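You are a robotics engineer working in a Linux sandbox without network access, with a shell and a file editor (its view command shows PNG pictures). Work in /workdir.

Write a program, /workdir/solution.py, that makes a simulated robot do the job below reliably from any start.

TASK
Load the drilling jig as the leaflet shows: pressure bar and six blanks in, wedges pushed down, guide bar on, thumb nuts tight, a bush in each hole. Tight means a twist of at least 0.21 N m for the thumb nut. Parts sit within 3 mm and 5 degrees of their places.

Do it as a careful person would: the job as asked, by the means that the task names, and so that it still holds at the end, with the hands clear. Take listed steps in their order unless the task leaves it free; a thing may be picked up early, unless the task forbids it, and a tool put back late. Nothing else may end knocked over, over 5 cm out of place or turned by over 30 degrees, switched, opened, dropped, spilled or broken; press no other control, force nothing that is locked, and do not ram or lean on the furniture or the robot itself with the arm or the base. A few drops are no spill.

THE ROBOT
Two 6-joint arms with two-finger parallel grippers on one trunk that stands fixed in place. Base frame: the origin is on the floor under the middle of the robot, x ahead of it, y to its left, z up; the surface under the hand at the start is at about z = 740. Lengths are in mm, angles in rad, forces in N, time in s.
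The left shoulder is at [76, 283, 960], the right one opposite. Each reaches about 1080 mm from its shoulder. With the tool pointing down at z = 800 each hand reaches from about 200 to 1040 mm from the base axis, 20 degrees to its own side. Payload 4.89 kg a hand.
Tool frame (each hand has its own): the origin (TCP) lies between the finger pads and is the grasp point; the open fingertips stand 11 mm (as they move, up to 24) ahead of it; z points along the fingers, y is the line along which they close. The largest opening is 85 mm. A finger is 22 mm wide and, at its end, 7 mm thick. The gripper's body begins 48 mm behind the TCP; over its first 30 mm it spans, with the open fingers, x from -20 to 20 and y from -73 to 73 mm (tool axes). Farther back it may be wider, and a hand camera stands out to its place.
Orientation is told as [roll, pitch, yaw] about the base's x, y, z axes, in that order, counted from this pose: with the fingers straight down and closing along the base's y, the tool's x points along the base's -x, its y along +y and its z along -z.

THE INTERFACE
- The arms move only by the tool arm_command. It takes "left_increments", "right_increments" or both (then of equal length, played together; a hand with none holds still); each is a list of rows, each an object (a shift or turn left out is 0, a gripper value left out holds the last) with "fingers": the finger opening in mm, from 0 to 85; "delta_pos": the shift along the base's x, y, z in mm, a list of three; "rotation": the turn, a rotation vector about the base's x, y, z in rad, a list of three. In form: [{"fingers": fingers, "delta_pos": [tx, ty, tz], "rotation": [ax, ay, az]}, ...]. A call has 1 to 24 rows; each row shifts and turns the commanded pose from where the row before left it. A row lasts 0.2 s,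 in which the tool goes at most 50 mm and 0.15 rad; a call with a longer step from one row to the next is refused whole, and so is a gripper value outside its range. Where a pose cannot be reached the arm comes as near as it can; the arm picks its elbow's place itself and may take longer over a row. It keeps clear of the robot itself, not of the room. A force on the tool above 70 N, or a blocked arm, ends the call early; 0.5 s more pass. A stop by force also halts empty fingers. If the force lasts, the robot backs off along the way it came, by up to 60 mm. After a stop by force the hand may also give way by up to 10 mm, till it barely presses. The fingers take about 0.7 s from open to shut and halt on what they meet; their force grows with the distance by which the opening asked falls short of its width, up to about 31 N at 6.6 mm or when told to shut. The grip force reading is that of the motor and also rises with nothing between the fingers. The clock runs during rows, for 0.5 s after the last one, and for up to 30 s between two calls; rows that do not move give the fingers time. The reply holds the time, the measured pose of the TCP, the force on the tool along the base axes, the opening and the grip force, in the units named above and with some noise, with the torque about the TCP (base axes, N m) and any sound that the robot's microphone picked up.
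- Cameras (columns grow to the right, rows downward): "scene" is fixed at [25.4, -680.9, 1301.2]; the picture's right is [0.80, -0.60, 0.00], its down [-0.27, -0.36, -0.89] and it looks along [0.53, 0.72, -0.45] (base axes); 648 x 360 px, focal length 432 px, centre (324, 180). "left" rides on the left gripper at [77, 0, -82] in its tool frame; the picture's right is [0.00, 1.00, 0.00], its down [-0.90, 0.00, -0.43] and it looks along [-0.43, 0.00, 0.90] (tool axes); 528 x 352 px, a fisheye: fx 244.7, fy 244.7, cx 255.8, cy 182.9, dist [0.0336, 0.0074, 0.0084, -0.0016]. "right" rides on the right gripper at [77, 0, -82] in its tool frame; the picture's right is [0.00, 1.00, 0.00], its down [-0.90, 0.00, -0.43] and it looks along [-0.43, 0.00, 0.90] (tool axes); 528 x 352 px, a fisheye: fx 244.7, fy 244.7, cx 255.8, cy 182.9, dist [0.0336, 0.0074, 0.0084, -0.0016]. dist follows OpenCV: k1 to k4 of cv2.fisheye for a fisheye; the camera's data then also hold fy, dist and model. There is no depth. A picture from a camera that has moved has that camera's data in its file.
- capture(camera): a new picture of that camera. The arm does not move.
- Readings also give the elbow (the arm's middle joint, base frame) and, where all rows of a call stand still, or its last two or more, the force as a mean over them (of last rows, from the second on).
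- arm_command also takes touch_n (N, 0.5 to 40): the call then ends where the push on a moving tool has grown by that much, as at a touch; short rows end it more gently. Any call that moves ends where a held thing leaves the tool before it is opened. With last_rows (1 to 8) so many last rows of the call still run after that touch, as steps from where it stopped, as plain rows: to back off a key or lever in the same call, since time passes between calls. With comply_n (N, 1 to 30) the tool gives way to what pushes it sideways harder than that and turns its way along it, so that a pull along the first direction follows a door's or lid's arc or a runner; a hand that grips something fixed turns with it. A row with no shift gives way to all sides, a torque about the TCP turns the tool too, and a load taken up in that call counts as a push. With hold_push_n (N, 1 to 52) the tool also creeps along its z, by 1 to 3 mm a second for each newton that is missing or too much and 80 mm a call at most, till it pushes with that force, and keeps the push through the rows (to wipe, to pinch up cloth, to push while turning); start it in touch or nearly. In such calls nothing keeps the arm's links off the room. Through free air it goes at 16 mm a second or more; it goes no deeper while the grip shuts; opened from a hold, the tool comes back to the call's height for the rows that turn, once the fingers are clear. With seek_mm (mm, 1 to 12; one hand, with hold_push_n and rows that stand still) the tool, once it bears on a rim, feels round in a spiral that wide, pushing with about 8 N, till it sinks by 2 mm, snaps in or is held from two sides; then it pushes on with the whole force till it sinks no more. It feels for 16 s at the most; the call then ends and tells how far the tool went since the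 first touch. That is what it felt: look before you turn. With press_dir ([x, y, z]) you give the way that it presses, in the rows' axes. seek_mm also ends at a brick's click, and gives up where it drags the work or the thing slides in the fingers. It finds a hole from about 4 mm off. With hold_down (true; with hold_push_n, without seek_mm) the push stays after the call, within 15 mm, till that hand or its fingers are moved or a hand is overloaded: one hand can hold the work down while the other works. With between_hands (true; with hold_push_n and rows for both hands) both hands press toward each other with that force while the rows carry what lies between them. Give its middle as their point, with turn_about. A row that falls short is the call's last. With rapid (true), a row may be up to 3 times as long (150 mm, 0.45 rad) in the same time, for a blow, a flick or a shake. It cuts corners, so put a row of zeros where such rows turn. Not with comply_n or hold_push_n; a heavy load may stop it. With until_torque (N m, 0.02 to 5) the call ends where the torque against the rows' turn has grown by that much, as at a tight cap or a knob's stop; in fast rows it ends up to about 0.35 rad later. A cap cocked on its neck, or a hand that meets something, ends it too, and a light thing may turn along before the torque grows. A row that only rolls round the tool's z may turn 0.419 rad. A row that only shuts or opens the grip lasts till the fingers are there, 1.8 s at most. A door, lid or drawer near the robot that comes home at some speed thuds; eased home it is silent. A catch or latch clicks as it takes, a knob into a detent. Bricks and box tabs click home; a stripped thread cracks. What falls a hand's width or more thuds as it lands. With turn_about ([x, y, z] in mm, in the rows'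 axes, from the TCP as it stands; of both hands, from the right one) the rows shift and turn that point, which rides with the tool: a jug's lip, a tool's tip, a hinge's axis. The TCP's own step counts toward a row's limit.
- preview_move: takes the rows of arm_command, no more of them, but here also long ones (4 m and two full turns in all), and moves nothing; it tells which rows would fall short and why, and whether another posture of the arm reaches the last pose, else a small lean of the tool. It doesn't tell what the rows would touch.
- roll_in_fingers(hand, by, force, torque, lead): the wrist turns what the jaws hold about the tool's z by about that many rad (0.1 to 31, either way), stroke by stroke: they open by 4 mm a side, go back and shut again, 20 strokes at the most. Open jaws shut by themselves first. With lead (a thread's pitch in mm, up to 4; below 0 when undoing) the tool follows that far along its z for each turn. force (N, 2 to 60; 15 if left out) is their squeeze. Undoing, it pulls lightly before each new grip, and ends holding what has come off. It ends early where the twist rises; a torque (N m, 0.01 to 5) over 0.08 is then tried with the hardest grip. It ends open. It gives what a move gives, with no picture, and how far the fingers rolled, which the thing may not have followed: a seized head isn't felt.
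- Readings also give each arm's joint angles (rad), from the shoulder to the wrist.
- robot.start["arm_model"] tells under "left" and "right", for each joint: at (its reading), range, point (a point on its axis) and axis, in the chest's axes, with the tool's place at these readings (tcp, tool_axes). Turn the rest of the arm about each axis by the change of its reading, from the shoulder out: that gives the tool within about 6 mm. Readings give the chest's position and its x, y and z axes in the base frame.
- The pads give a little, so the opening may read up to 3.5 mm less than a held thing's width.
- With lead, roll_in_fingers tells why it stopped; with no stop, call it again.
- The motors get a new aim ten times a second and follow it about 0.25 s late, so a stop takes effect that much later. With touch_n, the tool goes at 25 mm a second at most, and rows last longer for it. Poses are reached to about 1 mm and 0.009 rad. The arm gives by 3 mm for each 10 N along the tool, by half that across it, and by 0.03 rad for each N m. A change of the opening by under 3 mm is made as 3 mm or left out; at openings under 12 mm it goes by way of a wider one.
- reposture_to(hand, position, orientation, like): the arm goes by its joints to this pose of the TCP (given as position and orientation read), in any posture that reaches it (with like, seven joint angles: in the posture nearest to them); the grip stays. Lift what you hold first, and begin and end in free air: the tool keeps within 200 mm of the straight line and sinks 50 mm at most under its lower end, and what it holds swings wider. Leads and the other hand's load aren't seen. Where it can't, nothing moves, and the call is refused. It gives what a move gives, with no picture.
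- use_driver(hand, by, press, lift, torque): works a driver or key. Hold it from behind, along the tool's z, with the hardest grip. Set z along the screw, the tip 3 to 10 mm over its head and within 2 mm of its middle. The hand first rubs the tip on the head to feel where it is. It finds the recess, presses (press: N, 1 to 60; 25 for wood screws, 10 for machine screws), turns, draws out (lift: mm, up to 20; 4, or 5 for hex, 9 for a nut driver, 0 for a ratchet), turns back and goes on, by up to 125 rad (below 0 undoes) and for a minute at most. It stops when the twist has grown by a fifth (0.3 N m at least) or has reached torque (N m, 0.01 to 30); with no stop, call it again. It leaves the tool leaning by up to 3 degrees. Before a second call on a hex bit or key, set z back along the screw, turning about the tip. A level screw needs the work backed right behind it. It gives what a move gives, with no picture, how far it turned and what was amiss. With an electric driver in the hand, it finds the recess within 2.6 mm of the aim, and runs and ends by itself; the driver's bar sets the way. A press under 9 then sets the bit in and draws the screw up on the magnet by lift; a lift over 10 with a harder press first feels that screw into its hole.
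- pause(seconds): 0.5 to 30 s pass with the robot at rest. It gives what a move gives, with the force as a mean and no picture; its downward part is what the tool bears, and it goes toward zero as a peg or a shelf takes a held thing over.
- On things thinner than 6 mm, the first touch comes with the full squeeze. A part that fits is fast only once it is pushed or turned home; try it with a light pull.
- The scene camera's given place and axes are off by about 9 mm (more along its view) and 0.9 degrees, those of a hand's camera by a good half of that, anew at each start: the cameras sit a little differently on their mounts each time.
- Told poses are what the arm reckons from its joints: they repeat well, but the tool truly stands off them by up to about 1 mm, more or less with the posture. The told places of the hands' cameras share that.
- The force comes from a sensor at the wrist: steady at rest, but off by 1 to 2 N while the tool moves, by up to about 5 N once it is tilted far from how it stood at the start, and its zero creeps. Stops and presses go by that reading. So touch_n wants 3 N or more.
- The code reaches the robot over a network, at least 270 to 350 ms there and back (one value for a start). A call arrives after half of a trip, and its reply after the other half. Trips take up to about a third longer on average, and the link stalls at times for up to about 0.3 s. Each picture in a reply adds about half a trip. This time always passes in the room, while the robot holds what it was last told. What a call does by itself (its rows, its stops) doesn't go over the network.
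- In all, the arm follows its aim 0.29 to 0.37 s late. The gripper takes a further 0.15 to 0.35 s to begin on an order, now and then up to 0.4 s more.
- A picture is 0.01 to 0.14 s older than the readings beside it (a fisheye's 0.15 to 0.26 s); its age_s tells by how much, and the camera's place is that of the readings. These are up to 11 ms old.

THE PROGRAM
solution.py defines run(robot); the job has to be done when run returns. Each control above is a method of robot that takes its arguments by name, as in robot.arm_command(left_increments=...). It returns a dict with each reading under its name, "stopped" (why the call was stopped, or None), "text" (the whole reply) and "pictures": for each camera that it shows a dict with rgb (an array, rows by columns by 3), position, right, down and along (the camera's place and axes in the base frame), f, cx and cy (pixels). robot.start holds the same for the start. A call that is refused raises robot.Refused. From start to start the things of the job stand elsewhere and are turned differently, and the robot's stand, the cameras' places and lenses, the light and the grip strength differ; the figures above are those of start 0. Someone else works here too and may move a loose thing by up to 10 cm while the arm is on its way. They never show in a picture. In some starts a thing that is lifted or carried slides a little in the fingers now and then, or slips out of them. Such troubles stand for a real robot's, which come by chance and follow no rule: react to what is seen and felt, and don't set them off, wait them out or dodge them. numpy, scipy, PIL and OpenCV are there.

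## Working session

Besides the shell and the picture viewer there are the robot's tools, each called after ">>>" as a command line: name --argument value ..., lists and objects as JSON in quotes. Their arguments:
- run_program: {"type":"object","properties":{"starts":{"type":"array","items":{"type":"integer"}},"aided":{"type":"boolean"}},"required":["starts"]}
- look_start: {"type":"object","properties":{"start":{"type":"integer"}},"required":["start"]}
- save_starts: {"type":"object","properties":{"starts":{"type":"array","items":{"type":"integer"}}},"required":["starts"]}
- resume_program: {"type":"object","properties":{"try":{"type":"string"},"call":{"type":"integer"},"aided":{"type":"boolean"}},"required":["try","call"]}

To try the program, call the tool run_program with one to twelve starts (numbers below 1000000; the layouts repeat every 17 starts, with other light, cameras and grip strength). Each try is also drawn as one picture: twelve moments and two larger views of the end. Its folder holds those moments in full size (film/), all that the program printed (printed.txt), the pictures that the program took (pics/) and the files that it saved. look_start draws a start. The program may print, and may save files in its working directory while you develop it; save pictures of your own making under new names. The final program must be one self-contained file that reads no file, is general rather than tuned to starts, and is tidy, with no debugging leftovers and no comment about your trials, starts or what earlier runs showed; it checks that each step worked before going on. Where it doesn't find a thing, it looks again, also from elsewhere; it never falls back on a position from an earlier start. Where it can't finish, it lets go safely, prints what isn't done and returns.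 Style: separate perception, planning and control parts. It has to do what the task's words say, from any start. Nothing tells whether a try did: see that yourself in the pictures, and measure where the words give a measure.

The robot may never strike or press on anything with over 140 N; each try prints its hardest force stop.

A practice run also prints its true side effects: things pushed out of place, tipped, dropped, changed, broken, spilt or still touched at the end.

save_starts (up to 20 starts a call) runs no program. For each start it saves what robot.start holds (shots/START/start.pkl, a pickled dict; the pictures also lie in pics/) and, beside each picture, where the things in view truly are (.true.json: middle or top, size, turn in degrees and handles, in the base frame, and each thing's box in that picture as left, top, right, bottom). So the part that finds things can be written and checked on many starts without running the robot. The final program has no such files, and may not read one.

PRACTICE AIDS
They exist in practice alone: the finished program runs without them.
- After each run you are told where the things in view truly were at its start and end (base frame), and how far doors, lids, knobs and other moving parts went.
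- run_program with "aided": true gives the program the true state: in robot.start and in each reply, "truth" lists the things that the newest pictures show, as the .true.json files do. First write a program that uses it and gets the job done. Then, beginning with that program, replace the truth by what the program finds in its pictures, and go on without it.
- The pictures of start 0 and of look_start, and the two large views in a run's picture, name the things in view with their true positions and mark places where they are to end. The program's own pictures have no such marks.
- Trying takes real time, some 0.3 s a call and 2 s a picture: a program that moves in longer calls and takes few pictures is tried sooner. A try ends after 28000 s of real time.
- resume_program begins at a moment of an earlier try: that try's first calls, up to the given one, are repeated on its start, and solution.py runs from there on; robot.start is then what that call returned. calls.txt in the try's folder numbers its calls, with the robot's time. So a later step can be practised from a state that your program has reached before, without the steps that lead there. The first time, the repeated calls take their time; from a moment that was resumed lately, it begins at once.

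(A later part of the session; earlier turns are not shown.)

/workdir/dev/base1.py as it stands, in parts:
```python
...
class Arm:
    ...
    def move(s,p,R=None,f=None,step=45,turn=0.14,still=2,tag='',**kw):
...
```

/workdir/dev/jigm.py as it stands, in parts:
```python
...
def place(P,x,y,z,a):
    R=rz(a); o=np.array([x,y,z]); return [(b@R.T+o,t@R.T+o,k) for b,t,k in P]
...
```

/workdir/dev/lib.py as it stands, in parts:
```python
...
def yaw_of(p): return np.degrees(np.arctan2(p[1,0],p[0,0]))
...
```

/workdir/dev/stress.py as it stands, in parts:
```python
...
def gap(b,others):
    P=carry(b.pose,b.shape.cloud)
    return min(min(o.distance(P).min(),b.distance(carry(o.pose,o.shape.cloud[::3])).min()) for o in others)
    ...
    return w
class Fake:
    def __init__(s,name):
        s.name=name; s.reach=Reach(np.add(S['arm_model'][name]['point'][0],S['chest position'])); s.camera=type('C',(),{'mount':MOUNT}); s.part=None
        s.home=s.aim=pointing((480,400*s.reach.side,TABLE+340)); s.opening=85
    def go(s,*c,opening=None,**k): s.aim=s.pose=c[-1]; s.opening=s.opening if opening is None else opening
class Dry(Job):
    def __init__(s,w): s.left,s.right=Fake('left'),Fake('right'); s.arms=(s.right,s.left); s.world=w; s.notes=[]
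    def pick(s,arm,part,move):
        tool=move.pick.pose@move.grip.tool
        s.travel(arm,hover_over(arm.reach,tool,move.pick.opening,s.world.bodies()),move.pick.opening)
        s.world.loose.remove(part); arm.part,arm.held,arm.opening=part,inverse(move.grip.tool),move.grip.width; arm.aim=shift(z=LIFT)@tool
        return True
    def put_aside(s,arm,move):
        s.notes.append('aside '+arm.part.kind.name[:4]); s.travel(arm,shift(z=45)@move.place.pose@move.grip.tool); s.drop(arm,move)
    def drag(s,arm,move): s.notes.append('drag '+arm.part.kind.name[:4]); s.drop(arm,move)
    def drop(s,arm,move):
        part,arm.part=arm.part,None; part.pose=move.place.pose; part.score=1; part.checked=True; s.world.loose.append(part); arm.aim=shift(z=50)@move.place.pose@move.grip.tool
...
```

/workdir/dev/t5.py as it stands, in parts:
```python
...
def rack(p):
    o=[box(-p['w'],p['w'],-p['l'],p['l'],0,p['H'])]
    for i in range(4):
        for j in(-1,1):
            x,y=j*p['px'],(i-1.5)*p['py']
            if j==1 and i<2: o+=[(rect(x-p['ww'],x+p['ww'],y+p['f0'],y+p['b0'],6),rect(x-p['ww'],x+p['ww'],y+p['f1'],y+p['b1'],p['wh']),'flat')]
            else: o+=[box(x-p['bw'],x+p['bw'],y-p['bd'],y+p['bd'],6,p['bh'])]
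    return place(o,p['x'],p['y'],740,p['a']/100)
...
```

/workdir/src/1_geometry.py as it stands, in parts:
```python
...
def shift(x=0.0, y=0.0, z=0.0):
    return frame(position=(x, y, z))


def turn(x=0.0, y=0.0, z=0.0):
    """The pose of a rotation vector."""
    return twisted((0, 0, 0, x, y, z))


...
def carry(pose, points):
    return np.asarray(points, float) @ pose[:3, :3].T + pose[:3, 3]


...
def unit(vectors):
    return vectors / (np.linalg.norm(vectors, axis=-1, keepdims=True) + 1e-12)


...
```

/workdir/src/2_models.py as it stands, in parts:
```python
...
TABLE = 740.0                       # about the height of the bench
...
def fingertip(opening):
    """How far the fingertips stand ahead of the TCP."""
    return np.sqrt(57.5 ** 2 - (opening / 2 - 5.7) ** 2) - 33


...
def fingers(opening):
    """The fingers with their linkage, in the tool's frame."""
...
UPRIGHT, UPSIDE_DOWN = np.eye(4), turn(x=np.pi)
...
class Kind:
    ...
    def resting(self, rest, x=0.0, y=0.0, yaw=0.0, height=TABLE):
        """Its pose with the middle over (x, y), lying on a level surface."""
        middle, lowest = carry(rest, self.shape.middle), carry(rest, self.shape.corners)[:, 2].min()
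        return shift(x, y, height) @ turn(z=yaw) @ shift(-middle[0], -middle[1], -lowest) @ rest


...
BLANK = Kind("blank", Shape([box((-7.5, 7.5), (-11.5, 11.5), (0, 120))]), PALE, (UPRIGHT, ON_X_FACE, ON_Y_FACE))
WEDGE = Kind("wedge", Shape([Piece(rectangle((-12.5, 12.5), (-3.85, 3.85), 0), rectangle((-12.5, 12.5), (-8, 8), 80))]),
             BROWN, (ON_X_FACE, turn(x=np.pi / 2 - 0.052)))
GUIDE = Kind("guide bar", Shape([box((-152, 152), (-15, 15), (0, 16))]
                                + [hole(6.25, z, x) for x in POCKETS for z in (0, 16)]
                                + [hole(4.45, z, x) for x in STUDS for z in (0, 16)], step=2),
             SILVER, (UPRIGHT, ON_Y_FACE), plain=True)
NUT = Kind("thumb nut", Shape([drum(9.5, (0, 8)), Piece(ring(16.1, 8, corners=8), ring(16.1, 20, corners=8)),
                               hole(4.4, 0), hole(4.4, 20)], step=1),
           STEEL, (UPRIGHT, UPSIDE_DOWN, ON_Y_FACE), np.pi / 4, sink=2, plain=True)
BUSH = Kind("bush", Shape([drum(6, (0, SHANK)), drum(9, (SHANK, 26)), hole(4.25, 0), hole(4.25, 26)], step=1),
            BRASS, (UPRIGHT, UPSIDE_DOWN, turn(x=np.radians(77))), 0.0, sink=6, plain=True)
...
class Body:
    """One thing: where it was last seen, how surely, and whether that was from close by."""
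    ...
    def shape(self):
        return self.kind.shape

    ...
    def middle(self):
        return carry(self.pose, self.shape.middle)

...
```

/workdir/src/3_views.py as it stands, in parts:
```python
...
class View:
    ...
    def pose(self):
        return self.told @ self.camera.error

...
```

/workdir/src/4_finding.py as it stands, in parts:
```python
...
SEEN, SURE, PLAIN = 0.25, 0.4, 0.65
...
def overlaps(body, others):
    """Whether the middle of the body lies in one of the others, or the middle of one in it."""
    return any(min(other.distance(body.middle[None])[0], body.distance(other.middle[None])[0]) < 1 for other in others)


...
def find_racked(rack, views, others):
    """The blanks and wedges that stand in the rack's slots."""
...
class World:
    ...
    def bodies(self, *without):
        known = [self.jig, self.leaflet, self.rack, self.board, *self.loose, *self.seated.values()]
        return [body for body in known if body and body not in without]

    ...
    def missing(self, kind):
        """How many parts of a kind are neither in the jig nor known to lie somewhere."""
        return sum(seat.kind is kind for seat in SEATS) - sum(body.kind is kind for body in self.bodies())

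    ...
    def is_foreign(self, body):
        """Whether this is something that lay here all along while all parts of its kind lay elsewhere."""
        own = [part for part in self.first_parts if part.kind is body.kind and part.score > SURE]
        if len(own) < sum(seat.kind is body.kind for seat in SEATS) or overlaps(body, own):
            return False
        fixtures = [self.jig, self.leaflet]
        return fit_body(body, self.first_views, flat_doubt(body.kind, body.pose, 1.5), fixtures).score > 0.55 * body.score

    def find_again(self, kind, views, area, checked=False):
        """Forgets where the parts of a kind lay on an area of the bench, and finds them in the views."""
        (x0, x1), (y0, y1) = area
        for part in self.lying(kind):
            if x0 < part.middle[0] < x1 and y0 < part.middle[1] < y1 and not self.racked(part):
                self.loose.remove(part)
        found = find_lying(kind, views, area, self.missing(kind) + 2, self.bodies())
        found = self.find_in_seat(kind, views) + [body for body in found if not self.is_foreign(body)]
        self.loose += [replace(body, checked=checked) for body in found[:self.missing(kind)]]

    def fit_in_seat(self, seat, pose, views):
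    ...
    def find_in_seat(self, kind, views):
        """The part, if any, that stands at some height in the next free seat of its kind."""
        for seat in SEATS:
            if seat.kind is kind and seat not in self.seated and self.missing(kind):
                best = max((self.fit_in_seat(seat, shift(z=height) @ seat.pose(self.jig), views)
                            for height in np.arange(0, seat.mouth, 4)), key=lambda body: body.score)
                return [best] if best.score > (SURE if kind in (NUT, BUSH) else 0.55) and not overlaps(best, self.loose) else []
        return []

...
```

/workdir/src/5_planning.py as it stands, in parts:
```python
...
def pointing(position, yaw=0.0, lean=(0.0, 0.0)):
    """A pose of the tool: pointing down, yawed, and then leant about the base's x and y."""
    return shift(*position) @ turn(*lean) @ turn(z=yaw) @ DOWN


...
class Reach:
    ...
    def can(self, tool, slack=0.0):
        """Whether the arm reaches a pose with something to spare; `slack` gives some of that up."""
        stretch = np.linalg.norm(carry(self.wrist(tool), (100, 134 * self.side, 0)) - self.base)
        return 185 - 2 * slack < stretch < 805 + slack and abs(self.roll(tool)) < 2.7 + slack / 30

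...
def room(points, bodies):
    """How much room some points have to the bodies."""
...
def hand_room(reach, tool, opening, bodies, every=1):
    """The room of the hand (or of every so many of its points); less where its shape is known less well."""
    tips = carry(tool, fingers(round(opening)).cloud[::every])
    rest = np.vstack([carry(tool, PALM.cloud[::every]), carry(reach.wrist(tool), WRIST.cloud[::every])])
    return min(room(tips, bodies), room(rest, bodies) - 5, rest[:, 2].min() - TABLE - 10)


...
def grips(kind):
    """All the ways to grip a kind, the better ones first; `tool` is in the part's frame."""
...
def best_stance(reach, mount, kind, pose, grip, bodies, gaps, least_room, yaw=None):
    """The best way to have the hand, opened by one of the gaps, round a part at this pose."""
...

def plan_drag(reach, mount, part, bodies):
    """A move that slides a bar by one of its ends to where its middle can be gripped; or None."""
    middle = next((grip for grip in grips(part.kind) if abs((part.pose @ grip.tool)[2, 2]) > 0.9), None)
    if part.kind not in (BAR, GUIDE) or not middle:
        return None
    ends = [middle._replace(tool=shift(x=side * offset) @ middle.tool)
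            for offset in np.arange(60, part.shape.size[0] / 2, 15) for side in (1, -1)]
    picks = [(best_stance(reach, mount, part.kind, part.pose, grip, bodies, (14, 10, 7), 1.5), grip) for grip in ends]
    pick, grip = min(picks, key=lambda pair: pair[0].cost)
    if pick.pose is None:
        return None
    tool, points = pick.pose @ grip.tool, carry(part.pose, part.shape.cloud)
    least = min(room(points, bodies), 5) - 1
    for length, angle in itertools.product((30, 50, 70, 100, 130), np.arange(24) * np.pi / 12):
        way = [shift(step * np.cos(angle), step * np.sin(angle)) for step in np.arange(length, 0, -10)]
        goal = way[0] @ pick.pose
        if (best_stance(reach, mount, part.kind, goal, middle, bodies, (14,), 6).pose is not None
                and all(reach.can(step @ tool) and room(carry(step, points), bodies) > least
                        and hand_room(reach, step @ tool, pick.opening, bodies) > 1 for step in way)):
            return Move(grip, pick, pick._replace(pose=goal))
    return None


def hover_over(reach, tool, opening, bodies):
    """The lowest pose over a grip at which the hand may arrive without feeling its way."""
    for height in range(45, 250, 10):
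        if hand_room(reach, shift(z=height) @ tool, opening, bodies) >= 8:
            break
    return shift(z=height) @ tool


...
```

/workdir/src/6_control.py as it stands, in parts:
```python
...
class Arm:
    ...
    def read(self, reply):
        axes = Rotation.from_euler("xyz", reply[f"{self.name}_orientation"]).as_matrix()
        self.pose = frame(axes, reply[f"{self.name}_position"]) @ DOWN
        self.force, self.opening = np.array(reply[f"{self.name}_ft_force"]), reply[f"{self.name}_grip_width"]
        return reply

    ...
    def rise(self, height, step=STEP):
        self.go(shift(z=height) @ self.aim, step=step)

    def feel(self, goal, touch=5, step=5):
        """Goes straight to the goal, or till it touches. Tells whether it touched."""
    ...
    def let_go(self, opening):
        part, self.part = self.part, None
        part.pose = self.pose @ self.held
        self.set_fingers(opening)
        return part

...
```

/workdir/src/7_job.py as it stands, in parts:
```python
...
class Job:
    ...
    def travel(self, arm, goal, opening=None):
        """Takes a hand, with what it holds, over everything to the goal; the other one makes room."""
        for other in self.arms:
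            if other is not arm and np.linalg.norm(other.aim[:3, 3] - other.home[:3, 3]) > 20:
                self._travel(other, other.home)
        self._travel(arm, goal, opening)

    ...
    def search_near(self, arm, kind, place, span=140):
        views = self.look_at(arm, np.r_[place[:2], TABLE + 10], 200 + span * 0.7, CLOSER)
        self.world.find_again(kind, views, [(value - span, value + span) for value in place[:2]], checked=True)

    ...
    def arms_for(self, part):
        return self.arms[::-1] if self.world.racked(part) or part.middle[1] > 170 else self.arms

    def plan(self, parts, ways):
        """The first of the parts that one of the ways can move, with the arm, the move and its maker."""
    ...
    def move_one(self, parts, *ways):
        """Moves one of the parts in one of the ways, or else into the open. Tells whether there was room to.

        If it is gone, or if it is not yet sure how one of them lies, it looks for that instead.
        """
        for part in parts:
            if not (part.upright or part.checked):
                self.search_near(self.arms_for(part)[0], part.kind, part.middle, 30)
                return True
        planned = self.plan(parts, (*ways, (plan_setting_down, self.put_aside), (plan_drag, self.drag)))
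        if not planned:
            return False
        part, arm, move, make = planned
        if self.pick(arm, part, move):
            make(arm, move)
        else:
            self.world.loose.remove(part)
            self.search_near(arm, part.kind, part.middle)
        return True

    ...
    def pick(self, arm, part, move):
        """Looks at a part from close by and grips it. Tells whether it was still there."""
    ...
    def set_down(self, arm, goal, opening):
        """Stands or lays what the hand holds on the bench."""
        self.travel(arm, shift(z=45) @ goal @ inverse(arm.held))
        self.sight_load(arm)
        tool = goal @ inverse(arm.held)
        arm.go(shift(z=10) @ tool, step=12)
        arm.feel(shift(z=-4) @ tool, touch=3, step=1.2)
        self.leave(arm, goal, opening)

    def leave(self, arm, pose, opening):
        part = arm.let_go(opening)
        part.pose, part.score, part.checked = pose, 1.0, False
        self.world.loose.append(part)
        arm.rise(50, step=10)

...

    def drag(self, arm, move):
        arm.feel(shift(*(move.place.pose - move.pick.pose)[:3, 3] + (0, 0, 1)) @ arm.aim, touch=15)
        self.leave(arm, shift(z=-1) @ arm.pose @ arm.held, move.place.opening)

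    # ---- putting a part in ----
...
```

```bash
cd /workdir; python3 - <<'EOF'
def sub(path, old, new):
    s=open(path).read(); assert s.count(old)==1,(path,old,s.count(old)); open(path,'w').write(s.replace(old,new))
F='src/4_finding.py'
sub(F,'''        found = self.find_in_seat(kind, views) + [body for body in found if not self.is_foreign(body)]
        self.loose += [replace(body, checked=checked) for body in found[:self.missing(kind)]]
''','''        for body in self.find_in_seat(kind, views) + self.find_in_rack(kind, views) + found:
            if self.missing(kind) and not overlaps(body, self.loose) and not self.is_foreign(body):
                self.loose.append(replace(body, checked=checked))

    def find_in_rack(self, kind, views):
        found = find_racked(self.rack, views, [self.jig]) if kind in (BLANK, WEDGE) else []
        return [body for body in found if body.kind is kind and body.score > SURE]
''')
sub(F,'''                return [best] if best.score > (SURE if kind in (NUT, BUSH) else 0.55) and not overlaps(best, self.loose) else []
''','''                return [best] if best.score > (SURE if kind in (NUT, BUSH) else PLAIN) else []
''')
EOF
sleep 500; cat /tmp/s1.txt /tmp/s2.txt | grep -v " ok " | cut -c1-260; cat /tmp/s[12].txt | wc -l
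```

```text
156 FAIL bush in place: there is no room to grip the bush [694. -85.] up0.2 gap10 ['aside thum', 'aside thum', 'aside thum', 'aside bush', 'aside bush', 'aside bush'] 18s
257 FAIL bush in place: there is no room to grip the bush [ 781. -257.] up0.2 gap12 ['aside thum'] 12s
265 FAIL guide bar in place: there is no room to grip the guide bar [709. -66.] up1.0 gap6 ['aside bush'] 7s
160
```

```bash
cd /workdir; python3 - <<'EOF'
def sub(path, old, new):
    s=open(path).read(); assert s.count(old)==1,(path,old,s.count(old)); open(path,'w').write(s.replace(old,new))
P='src/5_planning.py'; J='src/7_job.py'
s=open(P).read(); a=s.index('def plan_drag('); b=s.index('def hover_over(')
s=s[:a]+'''def plan_push(reach, part, way, length, bodies):
    """The poses between which the shut fingertips push a part this far along a level way; or None."""
    for yaw in np.arctan2(way[1], way[0]) + np.arange(4) * np.pi / 2:
        tool = pointing((*part.middle[:2], TABLE + 4 + fingertip(0)), yaw)
        while room(carry(tool, fingers(0).cloud), [part]) < 4:
            tool = shift(*-2 * way) @ tool
        poses = [shift(*step * way) @ tool for step in np.arange(0, length + 6, 5)]
        if all(reach.can(pose) and hand_room(reach, pose, 0, bodies) > 1.5 for pose in poses):
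            return poses[0], poses[-1]
    return None


def plan_shove(reach, mount, part, bodies):
    """The shortest push that brings a part to where it can be gripped; or None. A bar is pushed squarely."""
    points, count = carry(part.pose, part.shape.cloud), 16 if part.kind in (NUT, BUSH) else 4
    least, axis = min(room(points, bodies), 5) - 1, part.pose[:3, np.argmax(part.shape.size)]
    ways = [carry(turn(z=np.arctan2(axis[1], axis[0]) + 2 * np.pi * i / count), X) for i in range(count)]
    for length, way in itertools.product((30, 60, 90, 130, 180), ways):
        if all(room(points + step * way, bodies) > least for step in np.arange(length, 0, -10)):
            push, goal = plan_push(reach, part, way, length, bodies), shift(*length * way) @ part.pose
            if push and any(best_stance(reach, mount, part.kind, goal, grip, bodies, (14,), 5).pose is not None
                            for grip in grips(part.kind) if grip.cost < 1.5):
                return push
    return None


'''+s[b:]
open(P,'w').write(s)
sub(J,'''        planned = self.plan(parts, (*ways, (plan_setting_down, self.put_aside), (plan_drag, self.drag)))
        if not planned:
            return False
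''','''        planned = self.plan(parts, (*ways, (plan_setting_down, self.put_aside)))
        if not planned:
            return any(self.shove(arm, part) for part in parts for arm in self.arms_for(part))
''')
sub(J,'''    def drag(self, arm, move):
        arm.feel(shift(*(move.place.pose - move.pick.pose)[:3, 3] + (0, 0, 1)) @ arm.aim, touch=15)
        self.leave(arm, shift(z=-1) @ arm.pose @ arm.held, move.place.opening)
''','''    def shove(self, arm, part):
        """Pushes a part that cannot be gripped into the open, and finds it again. Tells whether there was room to."""
        push = plan_shove(arm.reach, arm.camera.mount, part, self.world.bodies(part))
        if push:
            self.travel(arm, hover_over(arm.reach, push[0], 0, self.world.bodies()), 0)
            if not arm.feel(push[0], touch=4):
                arm.feel(push[1], touch=10)
            self.world.loose.remove(part)
            pushed = (arm.pose - push[0])[:3, 3]
            arm.go(shift(*-4 * unit(pushed * (1, 1, 0))) @ arm.aim)
            arm.rise(50, step=12)
            self.search_near(arm, part.kind, part.middle + pushed)
        return bool(push)
''')
sub(J,'''        self.leave(arm, goal, opening)

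    def leave(self, arm, pose, opening):
        part = arm.let_go(opening)
        part.pose, part.score, part.checked = pose, 1.0, False
        self.world.loose.append(part)
''','''        self.world.loose.append(Body(arm.let_go(opening).kind, goal, score=1.0))
''')
s=open('dev/stress.py').read()
s=s.replace("    def drag(s,arm,move): s.notes.append('drag '+arm.part.kind.name[:4]); s.drop(arm,move)\n",
"""    def shove(s,arm,part):
        push=plan_shove(arm.reach,arm.camera.mount,part,s.world.bodies(part))
        if push:
            s.travel(arm,hover_over(arm.reach,push[0],0,s.world.bodies()),0); d=(push[1]-push[0])[:3,3]; s.notes.append(f'SHOVE {part.kind.name[:4]} {d.round()}'); part.pose=shift(*(d-4*unit(d)))@part.pose; arm.aim=shift(z=50)@push[1]
        return bool(push)
""")
s=s.replace("""        s.world.loose.remove(part); arm.part,""","""        if part.kind in (GUIDE,BUSH) and s.r.random()<MOVE[part.kind] and not s.moved:
            s.moved=True
            for _ in range(200):
                a,d=s.r.uniform(0,6.28),s.r.uniform(30,100); rest=part.kind.rests[2] if part.kind is BUSH and s.r.random()<.4 else UPRIGHT
                b=Body(part.kind,part.kind.resting(rest,*(part.middle[:2]+d*np.array([np.cos(a),np.sin(a)])),np.radians(yaw_of(part.pose)) if part.kind is GUIDE else a*7))
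                if gap(b,s.world.bodies(part))>4 and b.middle[0]>330: part.pose=b.pose; s.notes.append('moved '+part.kind.name[:4]); return True and None
        s.world.loose.remove(part); arm.part,""")
s=s.replace("s.notes=[]","s.notes=[]; s.moved=False; s.r=np.random.default_rng(int(w.rack.pose[0,3]*1000))")
s=s.replace("    def put_aside(s,arm,move):","""    def search_near(s,arm,kind,place,span=140): s.world.loose.append(s.last)
    def put_aside(s,arm,move):""").replace("        tool=move.pick.pose@move.grip.tool\n","        tool=move.pick.pose@move.grip.tool; s.last=part\n")
s=s.replace("class Fake:","MOVE={GUIDE:.5,BUSH:.3}\nclass Fake:")
open('dev/stress.py','w').write(s)
EOF
sed -n '/def set_down/,/def lift_out/p' src/7_job.py; sed -i 's/^MOVE=.*/MOVE={GUIDE:float(os.environ.get("M",.5)),BUSH:.6*float(os.environ.get("M",.5))}/' dev/stress.py; M=0 python3 dev/stress.py 156 257 265 71 | cut -c1-300;  (OMP_NUM_THREADS=1 python3 dev/stress.py 300 400 > /tmp/s1.txt 2>&1 &) ; (OMP_NUM_THREADS=1 python3 dev/stress.py 400 500 > /tmp/s2.txt 2>&1 &)
```

```text
    def set_down(self, arm, goal, opening):
        """Stands or lays what the hand holds on the bench."""
        self.travel(arm, shift(z=45) @ goal @ inverse(arm.held))
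        self.sight_load(arm)
        tool = goal @ inverse(arm.held)
        arm.go(shift(z=10) @ tool, step=12)
        arm.feel(shift(z=-4) @ tool, touch=3, step=1.2)
        self.world.loose.append(Body(arm.let_go(opening).kind, goal, score=1.0))
        arm.rise(50, step=10)

    def lift_out(self, arm, height=LIFT):
156 FAIL bush in place: there is no room to grip the bush [694. -85.] up0.2 gap10 ['aside thum', 'aside thum', 'aside thum', 'aside bush', 'aside bush', 'aside bush'] 23s
257 FAIL bush in place: there is no room to grip the bush [ 781. -257.] up0.2 gap12 ['aside thum'] 16s
265 FAIL guide bar in place: there is no room to grip the guide bar [709. -66.] up1.0 gap6 ['aside bush'] 9s
71 FAIL pressure bar in place: there is no room to grip the pressure bar [621. 206.] up1.0 gap1 ['aside thum'] 2s
```

```bash
cd /workdir; pgrep -af stress.py; wc -l src/*.py; grep -v " ok " /tmp/s1.txt | head -30; echo; grep -v " ok " /tmp/s2.txt | head -30; wc -l /tmp/s1.txt /tmp/s2.txt
```

```text
  196 src/1_geometry.py
  182 src/2_models.py
  262 src/3_views.py
  270 src/4_finding.py
  280 src/5_planning.py
  155 src/6_control.py
  432 src/7_job.py
 1777 total
303 FAIL bush in place: there is no room to grip the bush [ 808. -262.] up0.2 gap10 ['moved guid'] 13s
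322 FAIL bush in place: the bush is not to be brought to the jig [506. -36.] up1.0 gap58 [ 391. -299.] up1.0 gap185 [ 597. -358.] up1.0 gap73 [ 442. -496.] up1.0 gap185 [530. 220.] up0.2 gap27 ['aside thum', 'aside thum', 'aside bush', 'SHOVE bush [ -6. 135.   0.]', 'aside bush', 'moved guid', 'aside bush', 'aside bush', 'aside bush', 'aside bush', 'aside bush', 'aside bush'] 18s
350 FAIL bush in place: there is no room to grip the bush [ 809. -124.] up0.2 gap26 ['moved bush'] 16s

  100 /tmp/s1.txt
  100 /tmp/s2.txt
  200 total
```

```bash
cd /workdir; cat src/5_planning.py
```

```text
# ======================================================================================
# Planning
# ======================================================================================

DOWN = np.diag([-1.0, 1.0, -1.0, 1.0])  # the tool, pointing down and closing along the base's y
AMPLE = 25.0                            # room beyond this is not measured
STEP, SWING = 40.0, 0.14                # the longest shift and turn of a row
CROSSING = TABLE + STUD_TOP + 38        # a load at this height passes over everything


def pointing(position, yaw=0.0, lean=(0.0, 0.0)):
    """A pose of the tool: pointing down, yawed, and then leant about the base's x and y."""
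    return shift(*position) @ turn(*lean) @ turn(z=yaw) @ DOWN


def slant(tool):
    return angle_between(tool[:3, 2], (0, 0, -1))


class Reach:
    """What one arm can reach, and where its wrist then lies."""

    def __init__(self, base):
        self.base, self.side = base, np.sign(base[1])

    def wrist(self, tool):
        """The wrist's frame: x along its link toward the elbow, y square to the arm's plane."""
        centre = carry(tool, (0, 0, -242))
        x, y = (centre - self.base)[:2]
        bearing = np.arctan2(y, x) + self.side * np.arcsin(min(134 / np.hypot(x, y), 1))
        across = np.array([-np.sin(bearing), np.cos(bearing), 0])
        link = unit(np.cross(across, tool[:3, 2]))
        return frame(np.c_[link, across, np.cross(link, across)], centre)

    def roll(self, tool):
        """The angle of the last joint."""
        x, y, _ = self.wrist(tool)[:3, 0] @ tool[:3, :3]
        return np.arctan2(y, x)

    def can(self, tool, slack=0.0):
        """Whether the arm reaches a pose with something to spare; `slack` gives some of that up."""
        stretch = np.linalg.norm(carry(self.wrist(tool), (100, 134 * self.side, 0)) - self.base)
        return 185 - 2 * slack < stretch < 805 + slack and abs(self.roll(tool)) < 2.7 + slack / 30

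    def coordinates(self, tool):
        """Place, yaw and lean of a pose, with the yaw counted the way that the wrist turns."""
        lean = unit(np.cross((0, 0, -1), tool[:3, 2])) * slant(tool)
        level, across = turn(*-lean) @ tool @ DOWN, self.wrist(tool)[:3, 1]
        bearing = np.arctan2(-across[0], across[1])
        return np.r_[tool[:3, 3], bearing + wrap(np.arctan2(level[1, 0], level[0, 0]) - bearing), lean[:2]]

    def between(self, start, end, step=STEP):
        """Poses, a row apart, from after `start` up to `end`."""
        a, b = self.coordinates(start), self.coordinates(end)
        rows = max(np.linalg.norm(b[:3] - a[:3]) / step, (abs(b[3] - a[3]) + np.linalg.norm(b[4:] - a[4:])) / SWING)
        return [pointing(c[:3], c[3], c[4:]) for c in np.linspace(a, b, int(rows) + 2)[1:]]


def room(points, bodies):
    """How much room some points have to the bodies."""
    least, low, high = AMPLE, points.min(0), points.max(0)
    for body in bodies:
        if np.linalg.norm(body.middle - np.clip(body.middle, low, high)) > body.shape.radius + least:
            continue
        local = carry(inverse(body.pose), points)
        local = local[(np.abs(local - body.shape.middle) < body.shape.size / 2 + least).all(1)]
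        if len(local):
            least = min(least, body.shape.distance(local).min())
    return least


def hand_room(reach, tool, opening, bodies, every=1):
    """The room of the hand (or of every so many of its points); less where its shape is known less well."""
    tips = carry(tool, fingers(round(opening)).cloud[::every])
    rest = np.vstack([carry(tool, PALM.cloud[::every]), carry(reach.wrist(tool), WRIST.cloud[::every])])
    return min(room(tips, bodies), room(rest, bodies) - 5, rest[:, 2].min() - TABLE - 10)


def lowest(tool, opening):
    return carry(tool, fingers(round(opening)).corners)[:, 2].min()


def is_free(reach, tool, opening, bodies, load=None):
    """Whether the hand, and the points of a load in the tool's frame, are well clear of everything."""
    if lowest(tool, opening) < TABLE + 45 or hand_room(reach, tool, opening, bodies) < 12:
        return False
    points = None if load is None else carry(tool, load)
    return points is None or (points[:, 2].min() > TABLE + 40 and room(points, bodies) > 15)


def route(reach, start, goal, opening, bodies, load=None):
    """The corners of a way that goes straight up, across as low as is clear, and straight down."""
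    for height in np.arange(min(start[2, 3], goal[2, 3]), TABLE + 550, 12):
        up, over = (shift(z=max(height - pose[2, 3], 0)) @ pose for pose in (start, goal))
        way = [up, over, *reach.between(up, over, 25)]
        if all(reach.can(pose, slack=8) and is_free(reach, pose, opening, bodies, load) for pose in way):
            return [up, over, goal]
    raise Trouble("there is no clear way")


def looks_at(reach, mount, target, distance, attitudes, bodies):
    """Free poses, one for each yaw and lean that allows it, whose camera has the target in sight."""
    poses = []
    for yaw, *lean in attitudes:
        tool = pointing((0, 0, 0), yaw, lean)
        tool[:3, 3] = target - carry(tool, mount[:3, 3] + distance * np.array([-0.26, 0, 0.966]))
        if reach.can(tool) and is_free(reach, tool, 85, bodies):
            poses.append(tool)
    return poses


def in_sight(point, eye, bodies):
    return not any(body.shape.hides(*(carry(inverse(body.pose), p) for p in (point[None], eye)))[0] for body in bodies)


# A hold closes along `axis` of the part on a width; the fingertips pass the `anchor` by one of the
# `depths`; the tool comes from the part's top and is leant round the axis by one of the `leans` (degrees).
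Hold = namedtuple("Hold", "axis width anchor depths leans cost")
Grip = namedtuple("Grip", "tool width lean cost")

X, Y, Z = np.eye(3)
SLANTS = (0, *(side * lean for lean in (8, 15, 21, 26, 31, 38, 45, 52) for side in (1, -1)))
SIDEWAYS, ROUND = (90, -90, 77, -77), (135, -135, 180, 128, -128, 142, -142)
HOLDS = {
    BAR: [Hold(Y, 18, (x, 0, 40), (6, 2), (0,), abs(x + 12) / 40) for x in (-12, 0, 40, -40, 70, -70)]
         + [Hold(Z, 50, (x, 0, 25), (6,), (0, 180), 2) for x in (0, 40, -40)],
    BLANK: [Hold(Y, 23, (x, 0, 108), (6, 1, -2), SLANTS, abs(x) / 4) for x in (0, 3, -3)]
           + [Hold(X, 15, (0, y, 108), (5, 1), SLANTS, 0.8 + abs(y) / 4) for y in (0, 3, -3)]
           + [Hold(axis, width, (0, 0, z), (5,), (90, -90), 1) for axis, width in ((X, 15), (Y, 23)) for z in (60, 95)],
    WEDGE: [Hold(X, 25, (0, y, 69), (5, 1, -2), SLANTS, abs(y) / 4) for y in (0, 3, -3)]
           + [Hold(Y, 14.8, (0, 0, 69), (5, 1), SLANTS, 1.5), Hold(X, 25, (0, 0, 55), (4,), (87, -87), 1),
              Hold(Y, 13.5, (0, 0, 55), (5,), (90, -90), 1.5)],
    GUIDE: [Hold(Y, 30, (x, 0, 8), (5.5, 2), (0,), abs(x) / 25) for x in (0, 17, -17, 34, -34, 55, -55)],
    NUT: [Hold(Y, 29.7, (0, 0, 10), (5, 1, -2), SLANTS + SIDEWAYS + ROUND, 0)]
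         + [Hold(carry(turn(z=yaw), Y), 31.5, (0, 0, 10), (1, -2), SLANTS, 2) for yaw in (0.26, -0.26)],
    BUSH: [Hold(X, 18, (0, 0, 20.5), (3.4, 1.5), SLANTS + SIDEWAYS + ROUND, 0),
           Hold(X, 18, (0, 0, 17), (0, -1.5), SLANTS[1:], 0.1), Hold(Z, 26, (0, 0, 13), (3,), (0, 180), 2),
           Hold(X, 12, (0, 0, 8), (1,), (135, -135, 142, -142), 2)],
}


@lru_cache(maxsize=None)
def grips(kind):
    """All the ways to grip a kind, the better ones first; `tool` is in the part's frame."""
    found = []
    for hold in HOLDS[kind]:
        for depth, lean in itertools.product(hold.depths, np.radians(hold.leans)):
            along = carry(turn(*hold.axis * lean), -Y if hold.axis is Z else -Z)
            axes = np.c_[np.cross(hold.axis, along), hold.axis, along]
            found.append(Grip(frame(axes, hold.anchor + along * (depth - fingertip(hold.width))), hold.width,
                              abs(lean), hold.cost + 0.15 * (hold.depths[0] - depth) + 0.5 * (lean != 0) + 0.3 * min(abs(lean), 1)))
    return sorted(found, key=lambda grip: grip.cost)


@lru_cache(maxsize=None)
def likenesses(kind):
    """The turns of a part in its own frame that change nothing."""
    spins = [turn(z=angle) for angle in np.arange(0, 2 * np.pi - 1e-6, kind.period or np.pi / 18)]
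    if kind in (BAR, BLANK, GUIDE):
        spins += [nudge(spin, (0, 0, 0, np.pi, 0, 0), shift(*kind.shape.middle)) for spin in spins]
    return spins


# A stance is a pose of the part (one of its likenesses) for the grip, and an opening that has room there.
Stance = namedtuple("Stance", "pose opening cost")
Move = namedtuple("Move", "grip pick place")


def best_stance(reach, mount, kind, pose, grip, bodies, gaps, least_room, yaw=None):
    """The best way to have the hand, opened by one of the gaps, round a part at this pose."""
    best, lift = Stance(None, None, np.inf), shift(z=CROSSING - carry(pose, kind.shape.corners)[:, 2].min())
    for likeness in likenesses(kind):
        tool = pose @ likeness @ grip.tool
        if (tool[2, 2] > -0.6 or abs(tool[2, 1]) > 0.24 or lowest(tool, grip.width) < TABLE + 1
                or not (reach.can(tool) and reach.can(lift @ tool))
                or hand_room(reach, tool, grip.width + gaps[-1], bodies, every=17) < least_room):
            continue
        cost = 0.5 * slant(tool) ** 2 + 0.05 * abs(reach.roll(tool))
        if yaw is not None:
            cost += 0.05 * abs(reach.coordinates(tool)[3] - yaw)
        if not in_sight(carry(tool, (0, 0, fingertip(grip.width) - 4)), carry(shift(z=50) @ tool, mount[:3, 3]), bodies):
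            cost += 1.0
        for gap in gaps:
            if cost + 0.1 * (gaps[0] - gap) < best.cost:
                beside = hand_room(reach, shift(z=4) @ tool, grip.width + gap, bodies)
                total = cost + 0.1 * (gaps[0] - gap) + 3 / (1 + max(beside - least_room, 0)) ** 1.2
                if total < best.cost and hand_room(reach, tool, grip.width + gap, bodies) >= least_room:
                    best = Stance(pose @ likeness, grip.width + gap, total)
    return best


def plan_move(reach, mount, part, bodies, goals, most_lean=np.pi):
    """The best move of a part to one of the goals, or None."""
    best, least = None, np.inf
    for grip in grips(part.kind):
        if grip.cost >= least:
            break
        if grip.lean > most_lean:
            continue
        pick = best_stance(reach, mount, part.kind, part.pose, grip, bodies, (14, 10, 7), 1.5)
        if grip.cost + pick.cost < least:
            yaw = reach.coordinates(pick.pose @ grip.tool)[3]
            for goal in goals:
                place = best_stance(reach, mount, part.kind, goal, grip, bodies, (10, 7, 4.5), 0.2, yaw)
                if grip.cost + pick.cost + place.cost < least:
                    best, least = Move(grip, pick, place), grip.cost + pick.cost + place.cost
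    return best


def hemmed_in(reaches, mount, part, world):
    """Whether no hand will get at a part from above, once the parts that come before it are in the jig."""
    before = list(itertools.takewhile(lambda seat: seat.kind is not part.kind, SEATS))
    bodies = [body for body in world.bodies(part) if all(seat.kind is not body.kind for seat in before)]
    bodies += [Body(seat.kind, seat.pose(world.jig)) for seat in before]
    return all(best_stance(reach, mount, part.kind, part.pose, grip, bodies, (10,), 3).pose is None
               for grip in grips(part.kind) if grip.lean == 0 for reach in reaches)


def free_spot(reach, part, bodies):
    """An open place for a part on this arm's side; farther out if the hand will have to lean there."""
    area = (420, 650) if part.upright else (530, 680), (-480, 0) if reach.side < 0 else (-100, 320)
    spots = level_grid(area, 20, TABLE + 5).reshape(-1, 3)
    space = np.minimum(np.min([body.distance(spots) for body in bodies], axis=0), part.shape.radius + 130)
    return spots[np.argmax(space - 0.05 * np.linalg.norm(spots - part.middle, axis=1)), :2]


def plan_setting_down(reach, mount, part, bodies):
    """A move to an open place, which stands the part up as far as one move can; or None."""
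    x, y = free_spot(reach, part, bodies)
    for rest in sorted(part.kind.rests + (ON_Y_FACE,) * (part.kind is BUSH), key=lambda rest: -rest[2, 2]):
        drop = 0 if part.upright or rest is UPRIGHT else 3
        goals = [part.kind.resting(rest, x, y, yaw, TABLE + drop) for yaw in np.arange(8) * np.pi / 4]
        goals = [goal for goal in goals if room(carry(goal, part.shape.cloud), bodies) > 8]
        move = plan_move(reach, mount, part, bodies, goals[:1] if part.kind.period == 0 and rest is UPRIGHT else goals)
        if move:
            return move
    return None


def plan_push(reach, part, way, length, bodies):
    """The poses between which the shut fingertips push a part this far along a level way; or None."""
    for yaw in np.arctan2(way[1], way[0]) + np.arange(4) * np.pi / 2:
        tool = pointing((*part.middle[:2], TABLE + 4 + fingertip(0)), yaw)
        while room(carry(tool, fingers(0).cloud), [part]) < 4:
            tool = shift(*-2 * way) @ tool
        poses = [shift(*step * way) @ tool for step in np.arange(0, length + 6, 5)]
        if all(reach.can(pose) and hand_room(reach, pose, 0, bodies) > 1.5 for pose in poses):
            return poses[0], poses[-1]
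    return None


def plan_shove(reach, mount, part, bodies):
    """The shortest push that brings a part to where it can be gripped; or None. A bar is pushed squarely."""
    points, count = carry(part.pose, part.shape.cloud), 16 if part.kind in (NUT, BUSH) else 4
    least, axis = min(room(points, bodies), 5) - 1, part.pose[:3, np.argmax(part.shape.size)]
    ways = [carry(turn(z=np.arctan2(axis[1], axis[0]) + 2 * np.pi * i / count), X) for i in range(count)]
    for length, way in itertools.product((30, 60, 90, 130, 180), ways):
        if all(room(points + step * way, bodies) > least for step in np.arange(length, 0, -10)):
            push, goal = plan_push(reach, part, way, length, bodies), shift(*length * way) @ part.pose
            if push and any(best_stance(reach, mount, part.kind, goal, grip, bodies, (14,), 5).pose is not None
                            for grip in grips(part.kind) if grip.cost < 1.5):
                return push
    return None


def hover_over(reach, tool, opening, bodies):
    """The lowest pose over a grip at which the hand may arrive without feeling its way."""
    for height in range(45, 250, 10):
        if hand_room(reach, shift(z=height) @ tool, opening, bodies) >= 8:
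            break
    return shift(z=height) @ tool


def plan_poke(reach, jig, point, quarters, bodies):
    """The roomiest pose, square to the jig, that has the shut fingertips at a point."""
    tools = [frame((jig.pose @ turn(z=quarter * np.pi / 2) @ DOWN)[:3, :3], point + (0, 0, fingertip(0)))
             for quarter in quarters]
    return max(tools, key=lambda tool: 100 * reach.can(tool) + hand_room(reach, tool, 0, bodies) - abs(reach.roll(tool)))
```

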